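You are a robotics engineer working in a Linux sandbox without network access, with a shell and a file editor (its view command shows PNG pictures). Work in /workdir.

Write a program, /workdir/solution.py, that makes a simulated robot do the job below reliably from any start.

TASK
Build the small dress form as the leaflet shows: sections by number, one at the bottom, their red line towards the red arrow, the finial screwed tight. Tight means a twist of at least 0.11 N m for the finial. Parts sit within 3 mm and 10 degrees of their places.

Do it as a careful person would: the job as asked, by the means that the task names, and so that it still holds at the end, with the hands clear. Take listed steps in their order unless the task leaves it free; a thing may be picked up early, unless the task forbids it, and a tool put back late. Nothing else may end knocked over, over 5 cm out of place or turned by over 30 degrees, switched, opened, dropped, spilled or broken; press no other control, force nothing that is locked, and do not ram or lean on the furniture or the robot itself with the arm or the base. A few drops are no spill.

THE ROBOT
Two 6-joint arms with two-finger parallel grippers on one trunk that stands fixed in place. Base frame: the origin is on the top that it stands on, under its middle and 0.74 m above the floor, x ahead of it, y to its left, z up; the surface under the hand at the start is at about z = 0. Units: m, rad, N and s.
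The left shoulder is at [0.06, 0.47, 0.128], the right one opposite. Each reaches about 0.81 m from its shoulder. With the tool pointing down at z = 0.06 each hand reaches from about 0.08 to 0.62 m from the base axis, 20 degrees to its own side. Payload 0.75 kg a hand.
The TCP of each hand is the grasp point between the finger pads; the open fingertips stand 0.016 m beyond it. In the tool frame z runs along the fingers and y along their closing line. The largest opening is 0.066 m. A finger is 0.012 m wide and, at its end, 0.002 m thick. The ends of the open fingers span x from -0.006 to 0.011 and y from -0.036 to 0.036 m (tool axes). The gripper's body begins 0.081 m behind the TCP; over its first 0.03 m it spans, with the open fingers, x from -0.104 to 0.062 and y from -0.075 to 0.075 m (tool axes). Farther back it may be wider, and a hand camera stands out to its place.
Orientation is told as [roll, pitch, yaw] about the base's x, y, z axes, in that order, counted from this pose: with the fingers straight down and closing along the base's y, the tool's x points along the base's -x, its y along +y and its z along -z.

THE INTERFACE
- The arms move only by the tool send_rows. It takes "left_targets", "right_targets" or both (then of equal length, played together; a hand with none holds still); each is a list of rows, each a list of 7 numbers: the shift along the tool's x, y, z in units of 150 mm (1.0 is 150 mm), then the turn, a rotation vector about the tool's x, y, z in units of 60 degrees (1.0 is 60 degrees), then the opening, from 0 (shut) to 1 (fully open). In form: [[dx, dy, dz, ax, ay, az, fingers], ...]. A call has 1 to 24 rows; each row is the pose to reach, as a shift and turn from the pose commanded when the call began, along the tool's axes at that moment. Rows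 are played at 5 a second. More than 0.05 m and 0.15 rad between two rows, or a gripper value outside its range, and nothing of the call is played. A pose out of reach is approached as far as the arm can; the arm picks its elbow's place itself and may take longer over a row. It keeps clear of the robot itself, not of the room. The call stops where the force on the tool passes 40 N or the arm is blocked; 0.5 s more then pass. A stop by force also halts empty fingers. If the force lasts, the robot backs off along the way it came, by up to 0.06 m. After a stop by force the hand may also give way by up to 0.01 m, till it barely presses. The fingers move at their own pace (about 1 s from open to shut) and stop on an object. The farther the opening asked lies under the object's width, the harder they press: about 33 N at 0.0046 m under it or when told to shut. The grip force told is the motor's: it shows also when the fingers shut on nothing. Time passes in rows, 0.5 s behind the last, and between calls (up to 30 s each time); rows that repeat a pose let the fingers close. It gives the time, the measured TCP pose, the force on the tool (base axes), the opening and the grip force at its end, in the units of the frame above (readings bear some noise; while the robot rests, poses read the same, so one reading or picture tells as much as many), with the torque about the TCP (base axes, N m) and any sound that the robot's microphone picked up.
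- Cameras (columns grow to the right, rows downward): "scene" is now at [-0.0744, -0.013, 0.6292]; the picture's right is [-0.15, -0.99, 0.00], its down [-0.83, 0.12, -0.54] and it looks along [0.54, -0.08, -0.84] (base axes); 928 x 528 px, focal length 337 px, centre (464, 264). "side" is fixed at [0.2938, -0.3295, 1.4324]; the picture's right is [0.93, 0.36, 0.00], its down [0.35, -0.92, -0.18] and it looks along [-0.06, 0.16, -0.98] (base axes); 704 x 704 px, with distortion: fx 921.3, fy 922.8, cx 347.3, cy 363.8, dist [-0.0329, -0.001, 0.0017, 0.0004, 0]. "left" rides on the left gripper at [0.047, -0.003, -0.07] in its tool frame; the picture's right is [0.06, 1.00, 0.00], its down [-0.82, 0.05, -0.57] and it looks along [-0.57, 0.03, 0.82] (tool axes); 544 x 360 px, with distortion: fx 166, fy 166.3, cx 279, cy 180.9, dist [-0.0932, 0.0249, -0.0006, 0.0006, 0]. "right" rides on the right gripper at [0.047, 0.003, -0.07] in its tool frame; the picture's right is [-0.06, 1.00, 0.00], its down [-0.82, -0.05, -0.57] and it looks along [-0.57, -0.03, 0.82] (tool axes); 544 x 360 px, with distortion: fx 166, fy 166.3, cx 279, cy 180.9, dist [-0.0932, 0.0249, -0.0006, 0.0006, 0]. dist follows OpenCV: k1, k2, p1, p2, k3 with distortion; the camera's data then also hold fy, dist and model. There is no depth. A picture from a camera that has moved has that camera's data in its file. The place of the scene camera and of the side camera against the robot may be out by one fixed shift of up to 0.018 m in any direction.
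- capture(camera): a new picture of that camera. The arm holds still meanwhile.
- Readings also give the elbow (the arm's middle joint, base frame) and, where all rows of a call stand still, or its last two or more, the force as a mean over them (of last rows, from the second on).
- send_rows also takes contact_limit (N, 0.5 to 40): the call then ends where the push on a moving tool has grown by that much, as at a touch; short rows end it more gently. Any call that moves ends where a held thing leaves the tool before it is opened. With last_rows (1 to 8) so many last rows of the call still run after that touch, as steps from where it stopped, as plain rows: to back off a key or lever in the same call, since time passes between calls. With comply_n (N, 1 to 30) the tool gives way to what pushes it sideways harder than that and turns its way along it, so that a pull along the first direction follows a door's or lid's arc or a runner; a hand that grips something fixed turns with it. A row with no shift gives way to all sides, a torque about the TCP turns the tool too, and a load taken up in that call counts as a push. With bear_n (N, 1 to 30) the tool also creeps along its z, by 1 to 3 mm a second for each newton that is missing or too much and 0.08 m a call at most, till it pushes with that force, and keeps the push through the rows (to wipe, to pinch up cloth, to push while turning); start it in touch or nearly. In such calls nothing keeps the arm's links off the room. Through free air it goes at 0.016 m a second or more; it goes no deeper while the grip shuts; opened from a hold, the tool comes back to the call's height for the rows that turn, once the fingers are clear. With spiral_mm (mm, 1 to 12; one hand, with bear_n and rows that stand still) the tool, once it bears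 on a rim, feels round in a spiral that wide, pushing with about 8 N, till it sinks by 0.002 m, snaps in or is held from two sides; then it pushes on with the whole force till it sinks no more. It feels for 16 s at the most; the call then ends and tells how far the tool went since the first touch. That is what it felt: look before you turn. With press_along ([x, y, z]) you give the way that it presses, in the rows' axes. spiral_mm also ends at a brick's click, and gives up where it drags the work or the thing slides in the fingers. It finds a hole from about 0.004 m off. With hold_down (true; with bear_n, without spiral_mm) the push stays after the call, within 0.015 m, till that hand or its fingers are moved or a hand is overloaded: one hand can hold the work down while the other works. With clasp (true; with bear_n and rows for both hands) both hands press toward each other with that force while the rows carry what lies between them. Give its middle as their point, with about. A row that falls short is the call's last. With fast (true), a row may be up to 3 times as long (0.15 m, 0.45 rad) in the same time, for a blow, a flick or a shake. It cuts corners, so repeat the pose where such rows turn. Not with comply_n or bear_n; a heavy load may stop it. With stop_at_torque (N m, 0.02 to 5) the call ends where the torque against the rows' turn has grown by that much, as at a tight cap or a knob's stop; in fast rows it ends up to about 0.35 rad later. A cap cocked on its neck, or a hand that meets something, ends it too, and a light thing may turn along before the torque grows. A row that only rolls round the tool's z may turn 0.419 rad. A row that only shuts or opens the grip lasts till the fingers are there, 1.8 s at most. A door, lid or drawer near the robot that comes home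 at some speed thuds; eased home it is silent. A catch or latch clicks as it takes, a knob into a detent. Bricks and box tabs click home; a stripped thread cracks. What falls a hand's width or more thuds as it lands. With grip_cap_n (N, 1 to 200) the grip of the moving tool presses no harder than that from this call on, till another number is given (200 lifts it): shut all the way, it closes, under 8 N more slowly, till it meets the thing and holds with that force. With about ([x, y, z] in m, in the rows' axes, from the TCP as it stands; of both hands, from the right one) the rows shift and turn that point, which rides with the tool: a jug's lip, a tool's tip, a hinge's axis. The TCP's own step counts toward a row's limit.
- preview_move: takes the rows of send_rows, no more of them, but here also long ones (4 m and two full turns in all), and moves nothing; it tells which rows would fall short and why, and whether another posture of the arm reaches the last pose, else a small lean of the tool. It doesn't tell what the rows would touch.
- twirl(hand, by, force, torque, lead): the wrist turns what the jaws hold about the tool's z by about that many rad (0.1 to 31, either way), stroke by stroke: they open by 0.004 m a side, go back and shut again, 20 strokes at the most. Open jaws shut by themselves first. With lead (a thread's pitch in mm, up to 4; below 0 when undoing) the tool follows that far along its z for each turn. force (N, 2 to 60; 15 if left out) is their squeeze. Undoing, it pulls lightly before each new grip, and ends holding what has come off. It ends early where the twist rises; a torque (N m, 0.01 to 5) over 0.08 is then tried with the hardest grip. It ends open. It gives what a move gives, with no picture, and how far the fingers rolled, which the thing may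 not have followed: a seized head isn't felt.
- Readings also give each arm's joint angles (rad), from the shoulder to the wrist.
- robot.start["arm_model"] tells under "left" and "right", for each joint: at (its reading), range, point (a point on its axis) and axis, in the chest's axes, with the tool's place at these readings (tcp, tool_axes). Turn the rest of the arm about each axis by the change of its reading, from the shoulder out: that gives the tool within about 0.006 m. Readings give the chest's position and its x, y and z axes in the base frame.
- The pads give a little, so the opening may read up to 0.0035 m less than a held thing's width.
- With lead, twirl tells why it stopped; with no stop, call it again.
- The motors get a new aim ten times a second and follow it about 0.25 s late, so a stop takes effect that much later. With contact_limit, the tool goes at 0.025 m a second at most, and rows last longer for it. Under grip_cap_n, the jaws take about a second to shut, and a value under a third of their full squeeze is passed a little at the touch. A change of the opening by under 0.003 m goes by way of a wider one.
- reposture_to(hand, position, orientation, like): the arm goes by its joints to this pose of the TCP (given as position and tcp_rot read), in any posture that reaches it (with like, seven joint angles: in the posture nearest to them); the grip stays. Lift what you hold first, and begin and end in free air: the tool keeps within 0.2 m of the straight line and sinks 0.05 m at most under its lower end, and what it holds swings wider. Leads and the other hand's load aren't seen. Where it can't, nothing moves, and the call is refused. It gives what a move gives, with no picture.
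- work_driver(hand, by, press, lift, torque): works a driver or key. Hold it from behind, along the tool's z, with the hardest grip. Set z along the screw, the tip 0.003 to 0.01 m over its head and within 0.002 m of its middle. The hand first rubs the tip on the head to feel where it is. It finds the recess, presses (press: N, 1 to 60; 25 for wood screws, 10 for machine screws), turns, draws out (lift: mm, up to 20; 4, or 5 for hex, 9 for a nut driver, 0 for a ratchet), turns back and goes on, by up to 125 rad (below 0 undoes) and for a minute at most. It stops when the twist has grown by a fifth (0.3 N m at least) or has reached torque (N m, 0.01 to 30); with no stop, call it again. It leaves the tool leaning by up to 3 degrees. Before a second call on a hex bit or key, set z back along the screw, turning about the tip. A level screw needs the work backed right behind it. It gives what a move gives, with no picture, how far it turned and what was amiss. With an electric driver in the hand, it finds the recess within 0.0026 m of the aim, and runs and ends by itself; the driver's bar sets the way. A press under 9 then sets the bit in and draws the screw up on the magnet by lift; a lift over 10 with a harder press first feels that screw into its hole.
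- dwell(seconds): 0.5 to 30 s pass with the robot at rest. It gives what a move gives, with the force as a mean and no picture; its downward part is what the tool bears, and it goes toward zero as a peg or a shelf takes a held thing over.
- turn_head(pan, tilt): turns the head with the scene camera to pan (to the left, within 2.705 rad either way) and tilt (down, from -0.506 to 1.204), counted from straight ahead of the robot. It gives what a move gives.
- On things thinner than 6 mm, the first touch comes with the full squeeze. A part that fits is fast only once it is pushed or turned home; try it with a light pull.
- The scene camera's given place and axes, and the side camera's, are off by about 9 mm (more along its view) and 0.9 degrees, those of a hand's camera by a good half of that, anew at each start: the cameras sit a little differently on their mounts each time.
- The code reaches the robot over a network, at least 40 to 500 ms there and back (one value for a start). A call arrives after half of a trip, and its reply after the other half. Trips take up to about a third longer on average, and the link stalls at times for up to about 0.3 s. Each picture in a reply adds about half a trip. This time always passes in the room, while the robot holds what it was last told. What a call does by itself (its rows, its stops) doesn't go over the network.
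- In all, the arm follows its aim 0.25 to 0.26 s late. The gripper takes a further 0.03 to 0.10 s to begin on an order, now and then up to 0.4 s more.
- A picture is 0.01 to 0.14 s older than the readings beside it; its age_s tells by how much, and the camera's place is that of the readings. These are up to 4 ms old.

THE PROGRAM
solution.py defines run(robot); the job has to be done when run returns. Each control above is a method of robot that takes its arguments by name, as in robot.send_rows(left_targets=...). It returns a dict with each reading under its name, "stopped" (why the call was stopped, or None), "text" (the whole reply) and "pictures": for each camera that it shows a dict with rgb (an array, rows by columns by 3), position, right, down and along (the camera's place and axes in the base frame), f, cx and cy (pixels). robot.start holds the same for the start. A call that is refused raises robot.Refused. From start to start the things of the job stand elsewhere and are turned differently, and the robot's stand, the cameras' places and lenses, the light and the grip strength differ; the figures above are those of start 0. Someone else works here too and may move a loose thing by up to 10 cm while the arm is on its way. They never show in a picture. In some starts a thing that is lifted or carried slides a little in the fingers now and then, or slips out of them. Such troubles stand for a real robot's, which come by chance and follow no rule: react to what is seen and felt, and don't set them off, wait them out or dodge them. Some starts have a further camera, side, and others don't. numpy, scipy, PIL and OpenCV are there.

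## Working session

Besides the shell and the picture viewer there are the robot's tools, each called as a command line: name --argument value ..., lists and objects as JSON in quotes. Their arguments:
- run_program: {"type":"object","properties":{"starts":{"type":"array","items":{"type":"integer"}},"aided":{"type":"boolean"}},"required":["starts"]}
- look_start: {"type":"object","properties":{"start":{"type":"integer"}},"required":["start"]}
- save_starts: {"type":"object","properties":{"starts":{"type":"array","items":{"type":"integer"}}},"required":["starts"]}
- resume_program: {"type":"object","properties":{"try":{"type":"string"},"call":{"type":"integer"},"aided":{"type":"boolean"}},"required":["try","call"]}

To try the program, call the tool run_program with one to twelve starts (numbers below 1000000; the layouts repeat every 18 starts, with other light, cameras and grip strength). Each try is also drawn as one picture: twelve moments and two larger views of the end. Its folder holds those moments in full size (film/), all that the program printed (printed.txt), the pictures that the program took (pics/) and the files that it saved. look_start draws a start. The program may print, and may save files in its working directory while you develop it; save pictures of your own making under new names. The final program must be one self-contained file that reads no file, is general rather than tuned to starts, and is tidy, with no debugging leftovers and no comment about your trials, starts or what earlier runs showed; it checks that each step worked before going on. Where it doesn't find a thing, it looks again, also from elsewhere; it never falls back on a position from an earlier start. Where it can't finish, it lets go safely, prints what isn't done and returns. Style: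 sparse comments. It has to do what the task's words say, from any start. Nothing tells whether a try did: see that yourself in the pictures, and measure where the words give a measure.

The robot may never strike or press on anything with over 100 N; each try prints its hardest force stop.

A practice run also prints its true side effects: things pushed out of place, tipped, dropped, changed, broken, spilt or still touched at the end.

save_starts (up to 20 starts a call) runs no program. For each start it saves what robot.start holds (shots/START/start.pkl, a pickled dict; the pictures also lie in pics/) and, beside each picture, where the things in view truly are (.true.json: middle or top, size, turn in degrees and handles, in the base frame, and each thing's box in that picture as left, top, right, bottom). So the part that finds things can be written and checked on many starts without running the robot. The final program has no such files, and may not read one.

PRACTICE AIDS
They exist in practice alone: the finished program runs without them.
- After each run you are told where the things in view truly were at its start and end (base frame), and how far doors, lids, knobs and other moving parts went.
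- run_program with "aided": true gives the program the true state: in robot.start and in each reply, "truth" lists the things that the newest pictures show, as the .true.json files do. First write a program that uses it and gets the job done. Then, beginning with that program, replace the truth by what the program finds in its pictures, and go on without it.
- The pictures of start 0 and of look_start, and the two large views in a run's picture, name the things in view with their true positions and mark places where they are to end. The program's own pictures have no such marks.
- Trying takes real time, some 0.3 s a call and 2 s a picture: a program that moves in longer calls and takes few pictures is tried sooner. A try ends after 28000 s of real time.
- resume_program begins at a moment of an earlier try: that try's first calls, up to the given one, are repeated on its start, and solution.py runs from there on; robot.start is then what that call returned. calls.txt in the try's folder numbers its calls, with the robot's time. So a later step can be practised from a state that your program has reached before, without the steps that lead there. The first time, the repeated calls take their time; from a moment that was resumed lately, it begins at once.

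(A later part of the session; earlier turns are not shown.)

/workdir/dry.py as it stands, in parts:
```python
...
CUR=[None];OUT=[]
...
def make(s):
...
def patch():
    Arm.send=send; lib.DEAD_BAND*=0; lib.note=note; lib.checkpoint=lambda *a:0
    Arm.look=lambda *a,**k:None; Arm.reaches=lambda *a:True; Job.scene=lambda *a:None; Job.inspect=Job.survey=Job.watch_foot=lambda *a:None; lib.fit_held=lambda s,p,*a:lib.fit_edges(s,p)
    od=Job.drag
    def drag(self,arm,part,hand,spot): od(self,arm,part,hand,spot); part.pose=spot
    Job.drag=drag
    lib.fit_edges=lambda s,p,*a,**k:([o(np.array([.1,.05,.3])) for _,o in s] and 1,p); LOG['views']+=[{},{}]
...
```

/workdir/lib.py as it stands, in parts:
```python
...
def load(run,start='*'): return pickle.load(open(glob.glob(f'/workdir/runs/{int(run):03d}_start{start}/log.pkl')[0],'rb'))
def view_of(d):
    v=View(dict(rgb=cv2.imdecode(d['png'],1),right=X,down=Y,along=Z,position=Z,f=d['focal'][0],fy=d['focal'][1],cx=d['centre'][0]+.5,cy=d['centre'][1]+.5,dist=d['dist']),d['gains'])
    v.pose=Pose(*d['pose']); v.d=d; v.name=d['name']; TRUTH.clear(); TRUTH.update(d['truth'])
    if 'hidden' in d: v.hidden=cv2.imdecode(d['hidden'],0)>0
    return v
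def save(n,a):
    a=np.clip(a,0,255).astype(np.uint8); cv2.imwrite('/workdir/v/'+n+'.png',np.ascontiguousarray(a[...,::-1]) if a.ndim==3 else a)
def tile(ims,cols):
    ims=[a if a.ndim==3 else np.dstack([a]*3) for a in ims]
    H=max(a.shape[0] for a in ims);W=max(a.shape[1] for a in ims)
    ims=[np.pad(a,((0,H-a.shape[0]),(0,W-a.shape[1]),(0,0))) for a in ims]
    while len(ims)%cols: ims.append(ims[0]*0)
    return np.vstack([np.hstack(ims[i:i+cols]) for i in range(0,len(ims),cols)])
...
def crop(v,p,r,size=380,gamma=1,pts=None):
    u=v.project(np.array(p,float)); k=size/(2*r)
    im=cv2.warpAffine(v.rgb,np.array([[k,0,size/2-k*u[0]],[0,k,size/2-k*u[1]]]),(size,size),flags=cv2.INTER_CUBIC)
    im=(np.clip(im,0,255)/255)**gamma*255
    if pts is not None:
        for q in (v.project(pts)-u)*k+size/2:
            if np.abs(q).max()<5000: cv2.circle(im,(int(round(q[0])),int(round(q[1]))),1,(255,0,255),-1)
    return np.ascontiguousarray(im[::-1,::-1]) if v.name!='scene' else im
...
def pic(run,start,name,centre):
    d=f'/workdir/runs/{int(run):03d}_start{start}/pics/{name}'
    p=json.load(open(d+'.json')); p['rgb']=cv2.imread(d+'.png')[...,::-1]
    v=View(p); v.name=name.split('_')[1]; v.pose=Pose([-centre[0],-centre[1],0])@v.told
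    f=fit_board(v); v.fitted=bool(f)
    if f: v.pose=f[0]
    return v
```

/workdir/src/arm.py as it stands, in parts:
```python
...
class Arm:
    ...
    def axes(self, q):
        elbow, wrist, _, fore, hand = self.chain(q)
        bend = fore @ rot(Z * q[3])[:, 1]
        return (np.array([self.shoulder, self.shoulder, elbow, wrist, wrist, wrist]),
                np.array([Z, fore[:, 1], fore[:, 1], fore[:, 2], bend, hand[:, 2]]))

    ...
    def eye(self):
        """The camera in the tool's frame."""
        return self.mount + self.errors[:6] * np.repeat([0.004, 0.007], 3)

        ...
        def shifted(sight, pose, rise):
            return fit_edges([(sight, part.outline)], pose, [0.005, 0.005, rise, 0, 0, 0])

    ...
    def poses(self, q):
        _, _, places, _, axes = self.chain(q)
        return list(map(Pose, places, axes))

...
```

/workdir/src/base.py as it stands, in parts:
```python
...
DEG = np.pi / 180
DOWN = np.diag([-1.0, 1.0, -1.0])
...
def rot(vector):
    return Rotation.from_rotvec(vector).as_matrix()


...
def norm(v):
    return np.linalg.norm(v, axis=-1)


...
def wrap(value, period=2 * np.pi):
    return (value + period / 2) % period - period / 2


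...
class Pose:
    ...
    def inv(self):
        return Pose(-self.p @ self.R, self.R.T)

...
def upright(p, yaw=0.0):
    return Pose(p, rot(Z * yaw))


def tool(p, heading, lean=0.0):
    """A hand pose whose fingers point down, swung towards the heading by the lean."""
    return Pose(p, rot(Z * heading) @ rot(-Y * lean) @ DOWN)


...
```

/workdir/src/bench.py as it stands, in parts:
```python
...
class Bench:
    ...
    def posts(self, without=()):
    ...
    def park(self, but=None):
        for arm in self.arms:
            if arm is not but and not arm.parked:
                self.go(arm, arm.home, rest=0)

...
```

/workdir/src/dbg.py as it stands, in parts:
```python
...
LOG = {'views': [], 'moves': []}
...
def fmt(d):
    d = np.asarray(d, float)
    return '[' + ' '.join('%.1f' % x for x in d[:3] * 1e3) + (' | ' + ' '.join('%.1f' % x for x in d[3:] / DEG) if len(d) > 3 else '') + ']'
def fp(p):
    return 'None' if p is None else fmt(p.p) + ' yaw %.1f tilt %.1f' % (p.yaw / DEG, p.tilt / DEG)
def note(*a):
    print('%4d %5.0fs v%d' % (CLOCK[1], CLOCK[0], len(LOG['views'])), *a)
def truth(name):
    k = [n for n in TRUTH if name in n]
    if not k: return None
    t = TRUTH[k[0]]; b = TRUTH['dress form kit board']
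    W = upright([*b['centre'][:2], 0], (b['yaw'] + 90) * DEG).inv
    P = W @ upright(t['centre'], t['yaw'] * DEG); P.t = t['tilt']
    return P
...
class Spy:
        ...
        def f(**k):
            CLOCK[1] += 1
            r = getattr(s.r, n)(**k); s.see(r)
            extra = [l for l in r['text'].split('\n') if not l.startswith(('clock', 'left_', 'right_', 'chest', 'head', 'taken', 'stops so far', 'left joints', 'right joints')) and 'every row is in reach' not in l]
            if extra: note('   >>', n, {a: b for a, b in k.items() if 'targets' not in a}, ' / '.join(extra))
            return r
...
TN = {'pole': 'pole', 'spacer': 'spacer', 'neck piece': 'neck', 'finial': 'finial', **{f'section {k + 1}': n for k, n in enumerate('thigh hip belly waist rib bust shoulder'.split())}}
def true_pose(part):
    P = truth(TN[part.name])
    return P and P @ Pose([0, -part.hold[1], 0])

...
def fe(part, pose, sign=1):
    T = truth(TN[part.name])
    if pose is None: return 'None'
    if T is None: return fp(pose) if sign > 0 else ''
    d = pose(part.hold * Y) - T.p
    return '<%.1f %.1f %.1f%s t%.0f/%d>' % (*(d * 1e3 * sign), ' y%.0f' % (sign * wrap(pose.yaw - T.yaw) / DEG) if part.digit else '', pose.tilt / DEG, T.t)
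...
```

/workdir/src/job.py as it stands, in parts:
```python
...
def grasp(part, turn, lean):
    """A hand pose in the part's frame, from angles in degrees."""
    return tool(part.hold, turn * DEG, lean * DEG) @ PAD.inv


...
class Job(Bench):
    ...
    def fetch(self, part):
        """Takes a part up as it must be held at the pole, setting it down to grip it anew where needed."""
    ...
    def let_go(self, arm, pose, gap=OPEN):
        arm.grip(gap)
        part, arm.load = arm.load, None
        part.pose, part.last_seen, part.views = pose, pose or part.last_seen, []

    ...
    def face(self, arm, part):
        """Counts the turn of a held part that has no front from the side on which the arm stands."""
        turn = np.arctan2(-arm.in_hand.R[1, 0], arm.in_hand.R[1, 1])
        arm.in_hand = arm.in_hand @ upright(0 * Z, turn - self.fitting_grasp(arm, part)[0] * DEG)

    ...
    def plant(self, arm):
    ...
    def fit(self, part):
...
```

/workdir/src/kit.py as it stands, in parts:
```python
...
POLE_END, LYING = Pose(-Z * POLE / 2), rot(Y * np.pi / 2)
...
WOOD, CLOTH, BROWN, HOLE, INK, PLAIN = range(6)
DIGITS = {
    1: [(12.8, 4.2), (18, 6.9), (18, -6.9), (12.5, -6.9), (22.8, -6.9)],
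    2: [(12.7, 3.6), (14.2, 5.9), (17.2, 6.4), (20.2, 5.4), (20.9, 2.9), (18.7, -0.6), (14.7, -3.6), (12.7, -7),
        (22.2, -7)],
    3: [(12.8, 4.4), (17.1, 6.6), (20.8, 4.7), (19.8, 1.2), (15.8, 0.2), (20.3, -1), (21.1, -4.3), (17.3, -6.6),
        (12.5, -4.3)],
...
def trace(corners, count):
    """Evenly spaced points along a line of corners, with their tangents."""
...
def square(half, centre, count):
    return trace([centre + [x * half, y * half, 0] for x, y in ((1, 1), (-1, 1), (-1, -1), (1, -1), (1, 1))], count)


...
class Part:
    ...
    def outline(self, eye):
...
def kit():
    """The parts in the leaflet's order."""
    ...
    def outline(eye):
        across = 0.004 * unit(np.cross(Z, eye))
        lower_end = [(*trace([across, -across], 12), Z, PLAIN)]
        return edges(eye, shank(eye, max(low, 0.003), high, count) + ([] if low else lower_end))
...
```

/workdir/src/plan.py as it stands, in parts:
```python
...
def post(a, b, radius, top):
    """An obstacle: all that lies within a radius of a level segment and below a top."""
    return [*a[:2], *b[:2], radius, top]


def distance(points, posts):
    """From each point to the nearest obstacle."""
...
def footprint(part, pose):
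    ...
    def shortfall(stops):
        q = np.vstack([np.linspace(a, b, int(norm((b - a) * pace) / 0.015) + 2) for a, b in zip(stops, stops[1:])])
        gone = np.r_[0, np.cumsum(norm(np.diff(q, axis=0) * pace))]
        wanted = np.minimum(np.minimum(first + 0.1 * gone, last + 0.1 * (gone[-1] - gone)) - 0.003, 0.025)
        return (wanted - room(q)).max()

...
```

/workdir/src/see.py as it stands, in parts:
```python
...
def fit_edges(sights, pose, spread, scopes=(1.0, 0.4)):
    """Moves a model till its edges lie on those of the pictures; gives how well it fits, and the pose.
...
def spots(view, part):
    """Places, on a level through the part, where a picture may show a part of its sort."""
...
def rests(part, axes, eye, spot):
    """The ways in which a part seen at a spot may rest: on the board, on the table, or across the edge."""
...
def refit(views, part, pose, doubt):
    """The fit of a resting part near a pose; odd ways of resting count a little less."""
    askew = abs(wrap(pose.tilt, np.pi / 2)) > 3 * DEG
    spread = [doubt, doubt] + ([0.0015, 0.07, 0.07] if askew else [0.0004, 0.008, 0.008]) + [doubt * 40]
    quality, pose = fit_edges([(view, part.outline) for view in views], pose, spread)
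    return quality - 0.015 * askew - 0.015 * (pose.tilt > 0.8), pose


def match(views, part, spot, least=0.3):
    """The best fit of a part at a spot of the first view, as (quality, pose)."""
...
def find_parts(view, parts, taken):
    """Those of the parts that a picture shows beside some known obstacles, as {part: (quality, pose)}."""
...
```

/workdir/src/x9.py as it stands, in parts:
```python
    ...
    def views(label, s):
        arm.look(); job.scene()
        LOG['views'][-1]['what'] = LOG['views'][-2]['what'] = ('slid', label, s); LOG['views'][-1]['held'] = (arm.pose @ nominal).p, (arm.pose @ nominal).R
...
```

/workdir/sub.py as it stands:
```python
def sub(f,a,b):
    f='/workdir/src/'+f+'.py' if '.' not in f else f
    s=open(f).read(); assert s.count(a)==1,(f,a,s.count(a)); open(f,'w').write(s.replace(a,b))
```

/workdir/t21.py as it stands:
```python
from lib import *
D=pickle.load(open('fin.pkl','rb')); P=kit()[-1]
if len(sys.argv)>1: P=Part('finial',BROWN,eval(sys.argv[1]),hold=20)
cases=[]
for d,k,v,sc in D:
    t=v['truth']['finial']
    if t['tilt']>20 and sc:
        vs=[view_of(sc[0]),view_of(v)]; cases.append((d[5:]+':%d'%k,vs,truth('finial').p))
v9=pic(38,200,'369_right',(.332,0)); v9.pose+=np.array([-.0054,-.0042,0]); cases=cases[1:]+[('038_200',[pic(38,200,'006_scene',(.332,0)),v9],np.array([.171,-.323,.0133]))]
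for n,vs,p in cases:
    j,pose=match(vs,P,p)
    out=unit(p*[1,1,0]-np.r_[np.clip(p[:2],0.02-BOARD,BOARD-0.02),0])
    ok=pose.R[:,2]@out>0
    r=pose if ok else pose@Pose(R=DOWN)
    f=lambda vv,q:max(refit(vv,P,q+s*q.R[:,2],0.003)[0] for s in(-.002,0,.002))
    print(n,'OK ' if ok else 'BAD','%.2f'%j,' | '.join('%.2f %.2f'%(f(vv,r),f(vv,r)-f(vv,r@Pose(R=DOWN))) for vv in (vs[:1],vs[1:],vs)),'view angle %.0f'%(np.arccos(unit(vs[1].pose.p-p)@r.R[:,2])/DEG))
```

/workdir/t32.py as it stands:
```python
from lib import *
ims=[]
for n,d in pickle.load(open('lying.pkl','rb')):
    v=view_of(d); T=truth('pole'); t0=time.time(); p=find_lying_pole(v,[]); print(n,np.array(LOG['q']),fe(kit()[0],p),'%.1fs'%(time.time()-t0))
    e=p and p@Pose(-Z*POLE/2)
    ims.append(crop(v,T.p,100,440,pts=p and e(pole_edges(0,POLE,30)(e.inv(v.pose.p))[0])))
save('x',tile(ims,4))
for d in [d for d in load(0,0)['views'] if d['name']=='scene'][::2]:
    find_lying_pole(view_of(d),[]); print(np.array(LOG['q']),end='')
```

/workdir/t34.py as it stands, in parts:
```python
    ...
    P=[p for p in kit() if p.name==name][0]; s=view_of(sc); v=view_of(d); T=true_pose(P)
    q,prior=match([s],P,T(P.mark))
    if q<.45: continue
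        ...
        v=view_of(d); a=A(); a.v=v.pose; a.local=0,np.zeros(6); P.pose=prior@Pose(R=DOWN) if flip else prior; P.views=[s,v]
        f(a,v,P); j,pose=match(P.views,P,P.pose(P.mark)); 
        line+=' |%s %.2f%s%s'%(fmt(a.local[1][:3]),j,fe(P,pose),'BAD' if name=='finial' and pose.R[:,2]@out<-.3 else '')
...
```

View /workdir/v/x.png

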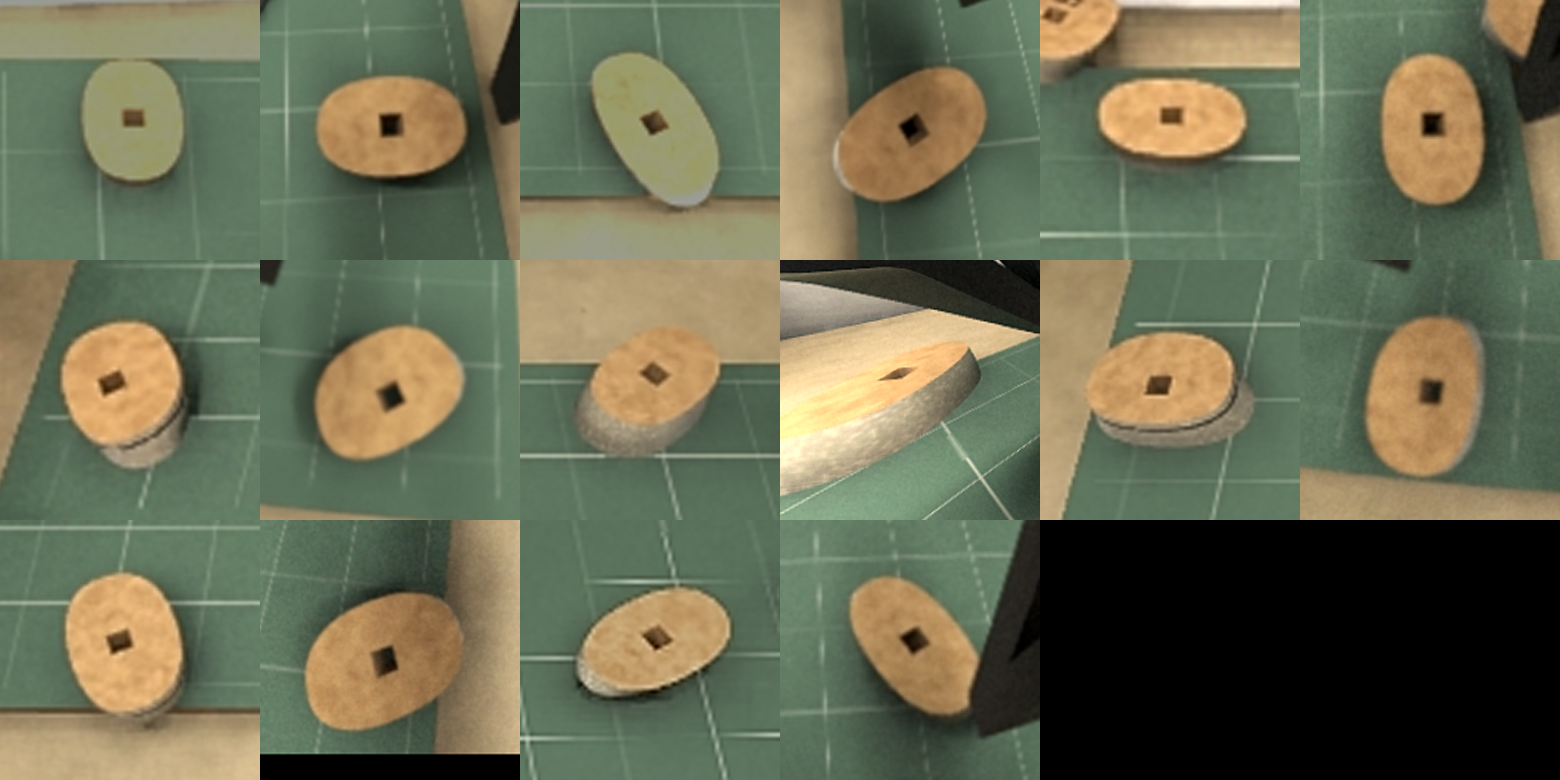

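```bash
cd /workdir && python3 - <<'E'
from sub import sub
sub('kit',"        self.mark = Z * self.height / 2 * bool(digit)\n","")
sub('kit',"""        self.pose, self.last_seen, self.views, self.mirages = None, None, [], []

""","""        self.pose, self.last_seen, self.views, self.mirages = None, None, [], []
        self.may_be_upturned = False

    def mark(self, pose):
        \"\"\"The point by which the part is spotted: a section's hole in the face that is up, else the middle.\"\"\"
        return pose(Z * np.copysign(self.height / 2, pose.R[2, 2]) * bool(self.digit))

""")
sub('kit',"""        if eye[2] > top[2] and self.digit:
            rims[-1] = False
            digit = [top + [x / 1000, y / 1000, 0] for x, y in DIGITS[self.digit]]
            groups += [(mesh[-1], around[-1], top, WOOD), (*square(0.006, top, 24), top, HOLE),
                       (*trace(digit, 30), top, INK)]
        if (abs(eye[2]) if self.bore else -eye[2]) > top[2] + 0.2 * norm(eye) and not self.digit:
            end, centre = (-1, top) if eye[2] > 0 else (0, -top)
""","""        end, centre = (-1, top) if eye[2] > 0 else (0, -top)
        if abs(eye[2]) > top[2] and self.digit:
            rims[end] = False
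            digit = [top + [x / 1000, y / 1000, 0] for x, y in DIGITS[self.digit]]
            groups += [(mesh[end], around[end], centre, WOOD), (*square(0.006, centre, 24), centre, HOLE)]
            groups += [(*trace(digit, 30), top, INK)] * bool(end)
        if (abs(eye[2]) if self.bore else -eye[2]) > top[2] + 0.2 * norm(eye) and not self.digit:
""")
sub('see',"(rest(part.mark) - eye)[2] / (spot - eye)[2] - rest(part.mark)","(part.mark(rest) - eye)[2] / (spot - eye)[2] - part.mark(rest)")
sub('arm',"pose(part.mark)","part.mark(pose)")
sub('bench',"before(part.mark)","part.mark(before)")
sub('job',"part.pose(part.mark)","part.mark(part.pose)")
sub('see',"0.015 * (pose.tilt > 0.8), pose","0.015 * (pose.tilt > 0.8) - 0.02 * (pose.tilt > 2.4), pose")
sub('see',"""    rough = [(rough_fit([(view, part.outline)""","""    if part.may_be_upturned and not part.bore:
        turns = [*turns, *(axes @ DOWN for axes in turns if axes[2, 2] > 0.5)]
    rough = [(rough_fit([(view, part.outline)""")
sub('see',"""    chosen = [pose for pose in poses if pose.tilt < 0.8][:3] + [pose for pose in poses if pose.tilt > 0.8][:5]
    return max((refit(views, part, pose, 0.004) for pose in chosen), key=lambda fit: fit[0], default=(0, None))
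""","""    chosen = [pose for pose in poses if pose.tilt < 0.8][:3] + [pose for pose in poses if pose.tilt > 0.8][:5]
    quality, pose = best(refit(views, part, pose, 0.004) for pose in chosen)
    if pose and not part.bore and 0.8 < pose.tilt < 2.4:
        return best([(quality, pose), refit(views, part, pose @ Pose(2 * part.hold, DOWN), 0.004)])
    return quality, pose
""")
sub('see',"def rough_fit(","""def best(fits):
    return max(fits, key=lambda fit: fit[0], default=(0, None))


def rough_fit(""")
sub('see',"""            best = steps[np.argsort(-fits)[:24]]
            middle, cover = best.mean(0), 0.2 * cover + 0.8 * (best - middle).T @ (best - middle) / len(best)""","""            elite = steps[np.argsort(-fits)[:24]]
            middle, cover = elite.mean(0), 0.2 * cover + 0.8 * (elite - middle).T @ (elite - middle) / len(elite)""")
sub('see',"max((fit_edges(sights, other, spread) for other in poses[:4]), key=lambda fit: fit[0])","best(fit_edges(sights, other, spread) for other in poses[:4])")
sub('see',"""    fits = [fit_edges([(view, outline)], pose, [0.004, 0.004, 0, 0, 0, turn]) for pose in poses[:4]]
    quality, pose = max(fits, key=lambda fit: fit[0], default=(0, None))
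    LOG['q'] = [f[0] for f in fits]  #D
""","""    quality, pose = best(fit_edges([(view, outline)], pose, [0.004, 0.004, 0, 0, 0, turn]) for pose in poses[:4])
""")
sub('see',"quality, end = max(fits, key=lambda fit: fit[0])","quality, end = best(fits)")
sub('see',"quality, pose = max(fits, key=lambda fit: fit[0], default=(0, None))","quality, pose = best(fits)")
sub('arm',"""        _, close = max((match([view], part, part.mark(pose)) for pose in (known, shifted(view, known, 0)[1])),
                       key=lambda fit: fit[0])
""","""        _, close = best(match([view], part, part.mark(pose)) for pose in (known, shifted(view, known, 0)[1]))
""")
sub('job',"(sideways, sideways + 180) if pose.tilt > 10 * DEG else","(sideways, sideways + 180) if 10 * DEG < pose.tilt < 170 * DEG else")
sub('job',"""        leans = (90, -90, 70, -70, 110, -110) if part.pose.tilt > 0.8 else (0, 15, -15, 30, -34, 45)
""","""        leans = [(0, 15, -15, 30, -34, 45), (90, -90, 70, -70, 110, -110), (124, 180)][round(part.pose.tilt / np.pi * 2)]
""")
sub('job',"        self.let_go(arm, spot, arm.load.gap)","        topples = abs(wrap(spot.tilt, np.pi / 2)) > 10 * DEG\n        self.let_go(arm, None if topples else spot, arm.load.gap)")
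sub('job',"""        self.park()
        maybe""","""        self.park()
        for part in self.parts[len(self.built):][:1]:
            part.may_be_upturned = True
        maybe""")
E
grep -n "best" src/plan.py src/job.py src/bench.py src/base.py | head; python3 - <<'E'
from lib import *
P=kit()[2]
for l in (124,-124):
    h=Pose(R=DOWN)@grasp(P,0,l); print(l,h.R[:,2],h.R[:,0], tool(0*Z,0,56*DEG).R[:,0])
E
CROP=150,60,400,300 ROT=1 python3 mont.py v/x.png 6 1 $(for n in 399 405 417 430 444 458 462 467 480 493 506 520; do echo runs/038_start200/pics/${n}_right.png; done)
```

```text
src/plan.py:110:    best = 0.015, None
src/plan.py:112:        best = min(best, (shortfall(stops), stops), key=lambda b: b[0])
src/plan.py:113:        if best[0] <= 0:
src/plan.py:115:    if best[0] > 0: note('route shortfall', best[0], first, last)  #D
src/plan.py:116:    if best[1] is None:
src/plan.py:118:    shifts = np.linspace(arm.joints(arm.read) - start, arm.joints(arm.reading_for(goal)) - end, len(best[1]))
src/plan.py:119:    return best[1] + shifts
src/job.py:46:        best = Pose(self.socket.p + Y * arm.side * 0.15, axes)
src/job.py:47:        spots.sort(key=lambda spot: norm((spot - best) * [1, 1, 0, 0, 0, 0.12]))
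124 [-0.83  0.   -0.56] [-0.56  0.    0.83] [-0.56  0.   -0.83]
-124 [ 0.83  0.   -0.56] [-0.56  0.   -0.83] [-0.56  0.   -0.83]
```

View /workdir/v/x.png

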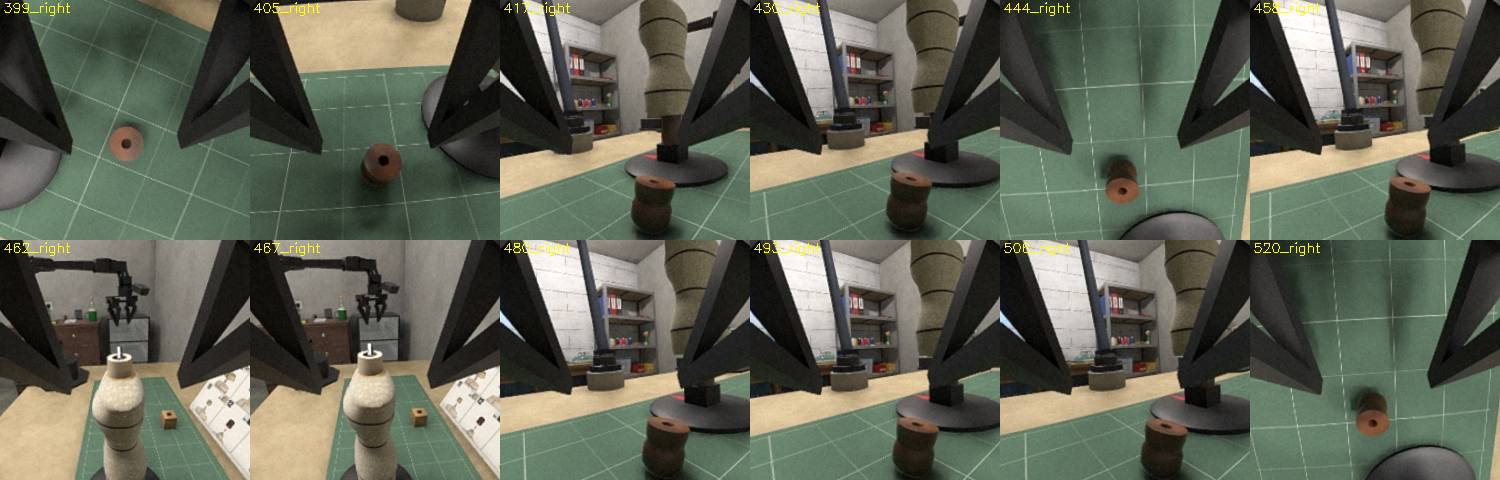

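```bash
cd /workdir && python3 - <<'E'
from sub import sub
sub('kit',"""            groups.append((mesh[end][~rims[end]], around[end][~rims[end]], centre, PLAIN))
            groups += [(self.circle[::2] * self.bore / 2 + centre, around[0, ::2], centre, HOLE)] * bool(self.bore)
""","""            groups += [(mesh[end][~rims[end]], around[end][~rims[end]], centre, PLAIN),
                       (self.circle[::2] * (self.bore or 0.0066) / 2 + centre, around[0, ::2], centre, HOLE)]
""")
sub('job',"(124, 180)]","(-124, 135, 180)]")
sub('job',"""        best = Pose(self.socket.p + Y * arm.side * 0.15, axes)
        spots.sort(key=lambda spot: norm((spot - best)""","""        handy = Pose(self.socket.p + Y * arm.side * 0.15, axes)
        spots.sort(key=lambda spot: norm((spot - handy)""")
sub('plan',"""    best = 0.015, None
""","""    lack, way = 0.015, None
""")
sub('plan',"""        best = min(best, (shortfall(stops), stops), key=lambda b: b[0])
        if best[0] <= 0:
            break
    if best[0] > 0: note('route shortfall', best[0], first, last)  #D
    if best[1] is None:""","""        lack, way = min((lack, way), (shortfall(stops), stops), key=lambda pair: pair[0])
        if lack <= 0:
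            break
    if lack > 0: note('route shortfall', lack, first, last)  #D
    if way is None:""")
sub('plan',"len(best[1]))\n    return best[1] + shifts","len(way))\n    return way + shifts")
E
sed -i 's/T(P.mark)/P.mark(T)/; s/P.pose(P.mark)/P.mark(P.pose)/' t34.py
cat > t36.py <<'E'
from lib import *
for n,name,sc,cl in pickle.load(open('flip.pkl','rb')):
    K=kit(); P=[p for p in K if p.name==name][0]; P.may_be_upturned=True
    v=view_of(sc); taken=[footprint(p,true_pose(p)) for p in K[1:] if p is not P and true_pose(p)]
    f=find_parts(v,[P],taken).get(P,(0,None)); line='%s %s %.2f %s'%(n,name,f[0],fe(P,f[1]))
    if f[1]:
        c=view_of(cl[0]); q,p=match([v,c],P,P.mark(f[1])); line+=' joint %.2f %s'%(q,fe(P,p))
        P.may_be_upturned=False; line+=' upright %.2f %.2f'%(match([v],P,P.mark(f[1]))[0],match([v,c],P,P.mark(f[1]))[0])
    print(line)
P=kit()[-1]; names=sorted(f.split('/')[-1][:-4] for f in glob.glob('runs/038_start200/pics/4*_scene.png'))
s=pic(38,200,[n for n in names if n>'413'][0],(.332,0))
for n in '417','430','444','458','480':
    c=pic(38,200,n+'_right',(.332,0)); line=n
    for up in False,True:
        P.may_be_upturned=up; f=find_parts(s,[P],[post([-.05,0],[-.05,0],.07,.3),post([.07,.16],[.07,.16],.03,.05)])[P]
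        q,p=match([s,c],P,f[1].p); line+=' | scene %.2f t%.0f joint %.2f %s'%(f[0],f[1].tilt/DEG,q,fp(p))
    print(line,c.fitted)
E
cat > t37.py <<'E'
from lib import *
# upright parts must not be taken as upturned
import collections
R=collections.defaultdict(list)
for f in sorted(glob.glob('runs/030_start*/log.pkl'))[::2]:
    V=pickle.load(open(f,'rb'))['views']
    for k,d in enumerate(V):
        w=d.get('what',[0])
        if w[0]=='inspect' and w[1][:2] in('se','fi') and d['fit']:
            get=lambda d:[t for n,t in d['truth'].items() if TN[w[1]] in n]
            sc=[s for s in V[3:k] if s['name']=='scene' and get(s) and norm(np.subtract(get(s)[0]['centre'],get(d)[0]['centre']))<.0015]
            P=[p for p in kit() if p.name==w[1]][0]; vs=[view_of(x) for x in sc[:1]+[d]]; T=true_pose(P)
            if truth(TN[w[1]]).t>20: continue
            for tag,vv in [('scene',vs[:1]),('joint',vs)] if sc else [('close',vs)]:
                P.may_be_upturned=False; q,p=match(vv,P,P.mark(T)); P.may_be_upturned=True; q2,p2=match(vv,P,P.mark(T))
                R[w[1],tag].append('%s%.2f'%('!' if p2 is None or p2.tilt>.8 else '',q-max(refit(vv,P,p@Pose(R=r),.004)[0] for r in (DOWN,np.diag([1.,-1,-1])))) if p else 'none')
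for k in sorted(R): print(k,*R[k])
E
export OMP_NUM_THREADS=1; (python3 t36.py; python3 t34.py 1 | grep "^fl"; python3 t21.py | awk '{print $2,$8,$11}' | sort -k3 -n | head -5) >o1 2>&1 & python3 t37.py > o2; wait; cat o1 o2
```

```text
29_104 section 3 0.53 <-0.6 -0.3 0.2 y-0 t180/180> joint 0.61 <-0.2 -0.3 -0.3 y-1 t180/180> upright 0.24 0.23
29_104 section 7 0.53 <-0.4 0.5 0.3 y1 t180/180> joint 0.55 <-0.1 -0.1 0.2 y0 t180/180> upright 0.21 0.18
29_152 section 3 0.62 <-0.1 0.3 -0.0 y-1 t180/180> joint 0.66 <0.3 0.4 -0.2 y0 t180/180> upright 0.27 0.25
29_152 section 6 0.66 <0.2 -0.2 0.0 y0 t180/180> joint 0.60 <0.1 -0.1 0.1 y0 t180/180> upright 0.36 0.31
29_123 section 1 0.53 <0.5 0.8 -0.1 y-0 t180/180> joint 0.48 <0.7 0.6 -0.2 y-0 t180/180> upright 0.34 0.29
29_123 section 6 0.60 <0.2 0.7 0.0 y-0 t180/180> joint 0.56 <0.3 0.4 0.0 y-0 t180/180> upright 0.34 0.30
29_4 section 2 0.59 <-0.0 0.2 0.0 y-0 t180/180> joint 0.60 <0.2 0.5 0.1 y0 t180/180> upright 0.32 0.27
39_209 section 7 0.61 <0.4 0.0 -0.1 y-0 t180/180> joint 0.56 <0.4 -0.1 -0.2 y-0 t180/180> upright 0.23 0.20
417 | scene 0.71 t90 joint 0.44 [0.6 -120.8 25.3] yaw -8.2 tilt 0.1 | scene 0.71 t90 joint 0.48 [-1.4 -118.8 24.8] yaw -178.1 tilt 179.3 True
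430 | scene 0.71 t90 joint 0.43 [0.8 -121.0 25.3] yaw -6.8 tilt 0.2 | scene 0.71 t90 joint 0.48 [-0.5 -118.4 24.9] yaw -177.1 tilt 179.3 True
444 | scene 0.71 t90 joint 0.50 [1.9 -120.3 22.2] yaw -140.1 tilt 90.0 | scene 0.71 t90 joint 0.57 [-0.7 -117.9 25.3] yaw -177.7 tilt 179.6 True
458 | scene 0.71 t90 joint 0.42 [0.9 -120.6 25.3] yaw -5.1 tilt 0.2 | scene 0.71 t90 joint 0.49 [-0.3 -117.8 25.0] yaw -177.6 tilt 179.4 True
480 | scene 0.71 t90 joint 0.43 [0.5 -120.7 25.4] yaw -4.4 tilt 0.2 | scene 0.71 t90 joint 0.49 [-0.3 -118.0 24.9] yaw -176.9 tilt 179.5 True
fl 0 0 [2.2 -3.2 -1.8] 0.61 [164.1 -322.1 13.7] [-1.  0.  0.]
fl 0 0 [2.4 -3.2 -2.2] 0.61 [164.2 -322.1 13.7] [-1.    0.01 -0.  ]
fl -5 -4 [-1.6 -0.1 5.2] 0.62 [171.7 -322.9 13.3] [ 1.   -0.01 -0.  ]
fl -5 -4 [-1.5 -0.2 4.8] 0.62 [171.8 -323.1 13.1] [ 1.   -0.02 -0.  ]
fl -11 -4 [4.4 -0.2 5.3] 0.62 [171.8 -323.1 13.2] [ 1.   -0.01 -0.  ]
fl -11 -4 [4.4 -0.2 5.3] 0.62 [171.8 -323.1 13.2] [ 1.   -0.01 -0.  ]
fl -5 -10 [7.3 6.8 -0.7] 0.61 [164.2 -322.0 13.6] [-1. -0. -0.]
fl -5 -10 [-1.5 6.0 4.8] 0.61 [171.5 -322.9 13.4] [ 1.   -0.01 -0.  ]
fl -5 3 [0.3 -6.7 1.8] 0.60 [172.1 -322.5 13.2] [ 1.    0.01 -0.  ]
fl -5 3 [0.1 -7.0 1.4] 0.61 [171.9 -322.7 13.2] [ 1.    0.01 -0.  ]
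fl -10 -9 [3.8 4.8 4.7] 0.61 [171.9 -323.1 13.2] [ 1.   -0.01 -0.  ]
fl -10 -9 [3.4 5.0 5.5] 0.61 [171.8 -322.9 13.3] [ 1.   -0.01 -0.  ]
BAD 0.01 -0.06
BAD -0.01 -0.05
BAD 0.04 -0.03
BAD 0.05 -0.03
OK 0.05 -0.03
('finial', 'close') 0.22
('finial', 'joint') 0.23 0.26 0.34
('finial', 'scene') 0.19 0.16 0.19
('section 1', 'close') 0.15 0.15
('section 1', 'joint') 0.22 0.26 0.18 0.30 0.21
('section 1', 'scene') 0.17 0.16 0.13 0.19 0.20
('section 2', 'close') 0.19 0.22 0.22 0.27
('section 2', 'joint') 0.14 0.17 0.28 0.26 0.23
('section 2', 'scene') 0.06 0.09 0.21 0.23 0.20
('section 3', 'close') 0.41 0.41 0.46
('section 3', 'joint') 0.33 0.38 0.38 0.43 0.42
('section 3', 'scene') 0.22 0.35 0.30 0.40 0.38
('section 4', 'close') 0.22
('section 4', 'joint') 0.17 0.18 0.17 0.18 0.21
('section 4', 'scene') 0.13 0.14 0.11 0.16 0.13
('section 5', 'close') 0.41 0.44
('section 5', 'joint') 0.36 0.39 0.37 0.42 0.36
('section 5', 'scene') 0.34 0.31 0.30 0.40 0.37
('section 6', 'close') 0.31 0.29
('section 6', 'joint') 0.27 0.28 0.25 0.29 0.30
('section 6', 'scene') 0.23 0.26 0.22 0.25 0.28
('section 7', 'close') 0.37 0.36 0.29
('section 7', 'joint') 0.27 0.24 0.32 0.27
('section 7', 'scene') 0.20 0.20 0.34 0.27
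```

```bash
cd /workdir && python3 - <<'E'
from sub import sub
sub('kit',"""            groups += [(mesh[end][~rims[end]], around[end][~rims[end]], centre, PLAIN),
                       (self.circle[::2] * (self.bore or 0.0066) / 2 + centre, around[0, ::2], centre, HOLE)]
""","""            groups.append((mesh[end][~rims[end]], around[end][~rims[end]], centre, PLAIN))
            groups += [(self.circle[::2] * self.bore / 2 + centre, around[0, ::2], centre, HOLE)] * bool(self.bore)
""")
E
cat > t38.py <<'E'
from lib import *
P=kit()[-1]; s=pic(38,200,'006_scene',(.332,0)); q,prior=match([s],P,np.array([.171,-.323,.0133])); print(q,fp(prior),prior.R[:,2])
v=pic(38,200,'369_right',(.332,0)); ims=[]
for sp in prior.p, fit_edges([(v,P.outline)],prior,[.005,.005,0,0,0,0])[1].p, prior.p+[.0054,.0042,0]:
    q,p=match([v],P,sp); print(fmt(sp),q,fp(p),p.R[:,2]); ims.append(crop(v,p.p,50,380,.6,p(P.outline(p.inv(v.pose.p))[0])))
save('x',tile(ims,3))
E
OMP_NUM_THREADS=1 python3 t38.py
```

```text
0.7835808253288269 [164.7 -322.1 13.4] yaw 119.7 tilt 90.0 [-1.    0.05  0.  ]
[164.7 -322.1 13.4] 0.42777623295783995 [162.1 -319.0 13.7] yaw -120.3 tilt 90.0 [-1.   -0.02  0.  ]
[162.1 -318.5 13.4] 0.4282348012924194 [162.0 -319.0 13.8] yaw 140.7 tilt 90.0 [-1.   -0.03  0.  ]
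[170.1 -317.9 13.4] 0.5502917623519897 [176.4 -318.8 12.8] yaw 4.5 tilt 90.0 [1.   0.02 0.  ]
```

View /workdir/v/x.png

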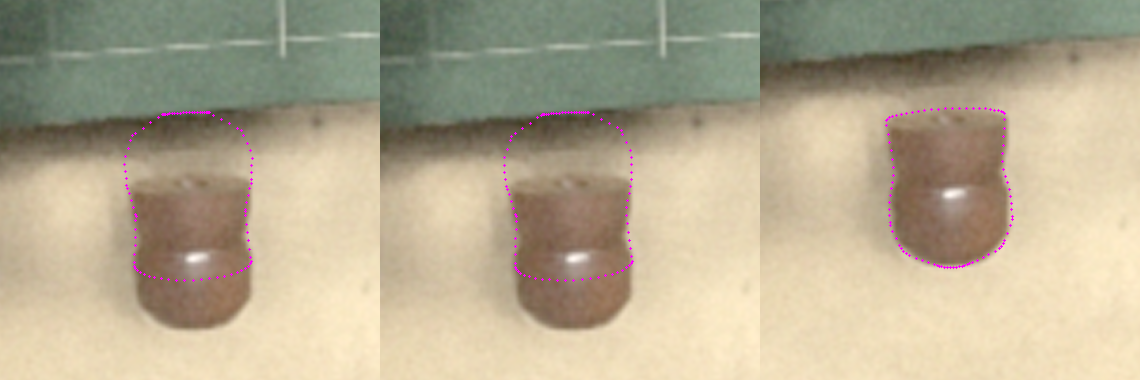

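```bash
cd /workdir && python3 - <<'E'
from sub import sub
sub('see',"""    if pose and not part.bore and 0.8 < pose.tilt < 2.4:
        return best([(quality, pose), refit(views, part, pose @ Pose(2 * part.hold, DOWN), 0.004)])
    return quality, pose
""","""    others = either_way(sights, pose, 0.018) if pose and 0.8 < pose.tilt < 2.4 else []
    return best([(quality, pose), *(refit(views, part, other, 0.003) for other in others)])
""")
sub('see',"""    rough = [(rough_fit([(view, part.outline) for view in views], rest, 0.002), rest)
             for axes in turns for rest in rests(part, axes, views[0].pose.p, spot)]
""","""    sights = [(view, part.outline) for view in views]
    rough = [(rough_fit(sights, rest, 0.002), rest) for axes in turns for rest in rests(part, axes, views[0].pose.p, spot)]
""")
sub('see',"""    fits = [fit_edges(sights, max((middle @ Pose(Z * slide, turn) @ POLE_END for slide in np.linspace(-0.05, 0.05, 51)),
                                  key=lambda end: rough_fit(sights, end, 0.001)), spread) for turn in (np.eye(3), DOWN)]
""","""    fits = [fit_edges(sights, end, spread) for end in either_way(sights, middle, 0.05, POLE_END)]
""")
sub('see',"def fit_held(",'''def either_way(sights, middle, reach, origin=Pose()):
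    """The best rough poses of a lying thing along its own axis, one for each way round."""
    return [max((middle @ Pose(Z * slide, turn) @ origin for slide in np.arange(-reach, reach, 0.002)),
                key=lambda pose: rough_fit(sights, pose, 0.001)) for turn in (np.eye(3), DOWN)]


def fit_held(''')
sub('see',"def match(views, part, spot, least=0.3):","def match(views, part, spot):")
sub('see',"if quality > least * 0.7]","if quality > 0.21]")
E
export OMP_NUM_THREADS=1; (python3 t36.py | tail -5; python3 t34.py 1 | grep "^fl\|t90") >o1 2>&1 &  (python3 t21.py | awk '{print $2,$8,$11}' | sort -k3 -n | awk 'NR<4 || /BAD/'; python3 t32.py | head -7) > o2; wait; cat o1 o2
```

```text
417 | scene 0.71 t90 joint 0.43 [0.6 -120.7 25.3] yaw -7.4 tilt 0.1 | scene 0.71 t90 joint 0.47 [-1.7 -119.3 24.7] yaw 178.0 tilt 179.5 True
430 | scene 0.71 t90 joint 0.43 [0.8 -120.9 25.1] yaw -6.8 tilt 0.1 | scene 0.71 t90 joint 0.47 [-1.5 -119.2 24.9] yaw 174.6 tilt 179.3 True
444 | scene 0.71 t90 joint 0.50 [1.8 -120.2 22.1] yaw 177.6 tilt 89.9 | scene 0.71 t90 joint 0.55 [-0.9 -118.9 25.3] yaw -178.4 tilt 179.6 True
458 | scene 0.71 t90 joint 0.43 [0.7 -121.1 25.3] yaw -11.1 tilt 0.2 | scene 0.71 t90 joint 0.47 [-1.4 -119.2 24.8] yaw -177.4 tilt 179.5 True
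480 | scene 0.71 t90 joint 0.42 [0.4 -121.1 25.3] yaw -6.0 tilt 0.2 | scene 0.71 t90 joint 0.47 [-1.5 -119.2 24.9] yaw -177.3 tilt 179.5 True
22:6:83 fl  |[-0.3 -0.1 2.9] 0.64<0.9 -0.5 -0.2 t90/91> |[-0.3 -0.3 2.2] 0.64<0.8 -0.3 -0.1 t90/91>
34:118:21 sr  |[-1.9 1.6 -0.3] 0.60<-0.5 1.1 0.5 t90/90>
39:200:70 fl  |[-1.1 1.3 0.4] 0.69<-0.3 0.4 0.3 t90/91> |[-0.9 1.3 -0.2] 0.69<-0.2 0.4 0.2 t90/91>
fl 0 0 [-5.8 -3.6 2.0] 0.68 [171.2 -322.4 13.0] [ 1.   -0.01 -0.  ]
fl 0 0 [-5.8 -3.6 2.0] 0.68 [171.2 -322.4 13.0] [ 1.   -0.01 -0.  ]
fl -5 -4 [-1.6 0.1 4.4] 0.69 [171.3 -322.8 13.0] [ 1.   -0.03 -0.  ]
fl -5 -4 [-1.5 -0.0 4.1] 0.68 [171.3 -322.8 13.0] [ 1.   -0.03 -0.  ]
fl -11 -4 [4.6 -0.1 4.1] 0.68 [171.6 -323.0 12.7] [ 1.   -0.03 -0.  ]
fl -11 -4 [4.6 -0.1 4.1] 0.68 [171.6 -323.0 12.7] [ 1.   -0.03 -0.  ]
fl -5 -10 [-1.9 5.9 4.7] 0.69 [171.5 -322.9 12.9] [ 1.   -0.02 -0.  ]
fl -5 -10 [-1.9 6.0 4.3] 0.69 [170.9 -322.7 13.1] [ 1.   -0.04 -0.  ]
fl -5 3 [-0.4 -6.8 1.8] 0.68 [171.7 -322.7 12.6] [ 1.   -0.01 -0.  ]
fl -5 3 [-0.3 -6.9 1.3] 0.68 [171.6 -322.7 12.7] [ 1.   -0.01 -0.  ]
fl -10 -9 [3.1 5.0 4.8] 0.69 [171.4 -322.9 12.9] [ 1.   -0.02 -0.  ]
fl -10 -9 [3.1 5.0 4.8] 0.69 [171.4 -322.9 12.9] [ 1.   -0.02 -0.  ]
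OK 0.07 0.02
OK 0.04 0.03
OK 0.04 0.04
41_203 [0.61 0.63 0.5  0.48] <3.3 -1.7 -6.3 t90/93> 1.1s
41_152 [0.58 0.59 0.32 0.32] <2.3 1.8 -2.6 t89/93> 1.5s
41_123 [0.5  0.48] <0.7 -0.2 -1.7 t90/90> 0.4s
41_8 [0.58 0.61 0.39 0.38] <2.8 1.6 -0.0 t90/90> 1.1s
41_125 [] None 0.1s
29_152 [0.4  0.39 0.61 0.59] <1.4 1.6 -0.1 t90/90> 0.8s
29_4 [0.55 0.52] <4.4 0.6 -4.4 t90/93> 0.7s
```

```bash
cd /workdir; python3 - <<'E'
from sub import sub
sub('dry.py',"lib.fit_held=lambda s,p,*a:lib.fit_edges(s,p)","lib.fit_held=lambda s,p,*a:lib.fit_edges(s,p); lib.fit_held_pole=lambda o,s,p,*a:(1,p)")
E
cat > t39.py <<'E'
from dry import *
import dry
patch()
for s in map(int,sys.argv[1:]):
    rng=np.random.default_rng(s); line=''
    for k in 0,0,rng.integers(2,9),rng.integers(2,9),10:
        j=make(s); OUT.clear(); p=CUR[0]=j.parts[k]; j.park(); t0=time.time()
        if k: p.pose=Pose(p.pose.p,rot(Z*rng.uniform(-3,3))@DOWN)
        else:
            for _ in range(100):
                p.pose=upright([.07,.16,.014],rng.uniform(-3,3))@Pose([.16,0,0],LYING)
                if distance(np.linspace(*p.pose([Z*.12,-Z*.12]),30),j.posts([p])).min()>.005: break
        def search(part):
            last=SP[0]; part.pose=Pose([*last.p[:2],.02],upright(0*Z,np.arctan2(-last.R[0,1],last.R[1,1])).R@(np.eye(3) if last.tilt<72*DEG else DOWN)); OUT.append('(t%.0f)'%(last.tilt/DEG))
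        SP=[0]; j.search=search; sd=j.set_down; j.set_down=lambda a,sp:(SP.__setitem__(0,sp),sd(a,sp))
        w=fmt(p.pose.p[:2])
        try:
            a=j.fetch(p)
            if not k: j.face(a,p); j.plant(a)
        except Trouble as e: OUT.append('FAIL '+str(e)[:12]+w)
        line+=' '.join(OUT)+' %.0fs | '%(time.time()-t0)
    print(s,line,flush=True)
E
export OMP_NUM_THREADS=1; timeout 550 python3 t39.py 0 1 2 3 4 5 >o1 2>&1 &  timeout 550 python3 t39.py 6 7 8 9 10 11 > o2 2>&1; wait; cat o1 o2
```

```text
0 pe:r54 1s | pe:l54 0s | FAIL no hand can [-3.0 216.3] 5s | s5:r124> (t68) s5:r42 2s | fl:r124> fl:r34> fl:r54 5s | 
1 pe:l90> pe:l54 4s | pe:l54 0s | s4:l135> (t79) s4:l124> (t68) s4:l42 5s | s4:l135> (t79) s4:l124> (t68) s4:l0> s4:l42 7s | fl:r124> fl:r45> fl:r54 5s | 
2 pe:l90> pe:l90> pe:l90> pe:l90> pe:l90> pe:l90> pe:l90> pe:l90> FAIL the pole cou[126.6 10.4] 26s | pe:l54 0s | s6:l124> (t68) s6:l42 4s | s2:l124> (t68) s2:l42 3s | fl:r124> fl:r45> fl:r54 5s | 
3 pe:l54 0s | pe:l54 1s | s6:l124> (t68) s6:l42 2s | FAIL no hand can [50.6 -202.1] 4s | fl:r124> fl:r45> fl:r54 4s | 
4 pe:l90> pe:l90> pe:l90> pe:l90> pe:l90> pe:l90> pe:l90> pe:l90> FAIL the pole cou[197.9 256.1] 23s | FAIL no hand can [-28.0 286.5] 2s | s6:l124> (t68) s6:l42 3s | s7:r124> (t68) s7:r42 3s | fl:r124> fl:r45> fl:r54 6s | 
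5 pe:r54 1s | pe:l54 0s | s5:r124> (t68) s5:r42 3s | FAIL no hand can [-85.4 344.4] 2s | fl:r124> fl:r45> fl:r54 5s | 
6 pe:l110> pe:l54 3s | pe:l110> pe:l54 3s | s4:l124> (t68) s4:l42 4s | s4:l124> (sf3) (t68) s4:l42 4s | fl:r124> fl:r45> fl:r54 4s | 
7 FAIL no hand can [-46.2 270.0] 2s | pe:r54 0s | s7:r124> (t68) s7:r42 2s | FAIL no hand can [-115.0 -316.5] 1s | fl:r124> fl:r45> fl:r54 5s | 
8 pe:l54 0s | pe:l54 0s | FAIL no hand can [-125.1 332.0] 2s | s3:l124> (t68) s3:l42 6s | fl:r124> fl:r45> fl:r54 5s | 
9 pe:l90> pe:l90> pe:l90> pe:l90> pe:l90> pe:l90> pe:l90> pe:l90> FAIL the pole cou[116.0 6.8] 22s | pe:l54 0s | s3:r124> (t68) s3:r42 2s | s7:r124> (t68) s7:r42 2s | fl:r124> fl:r45> fl:r54 3s | 
10 pe:l54 0s | pe:l54 0s | s6:l124> (t68) s6:l42 2s | s7:r124> (t68) s7:r42 3s | fl:r124> fl:r45> fl:r54 4s | 
11 pe:l54 0s | pe:l90> pe:l54 3s | FAIL no hand can [72.2 -226.5] 2s | s1:r124> (t68) s1:r42 2s | fl:r124> fl:r34> fl:r54 2s | 
```

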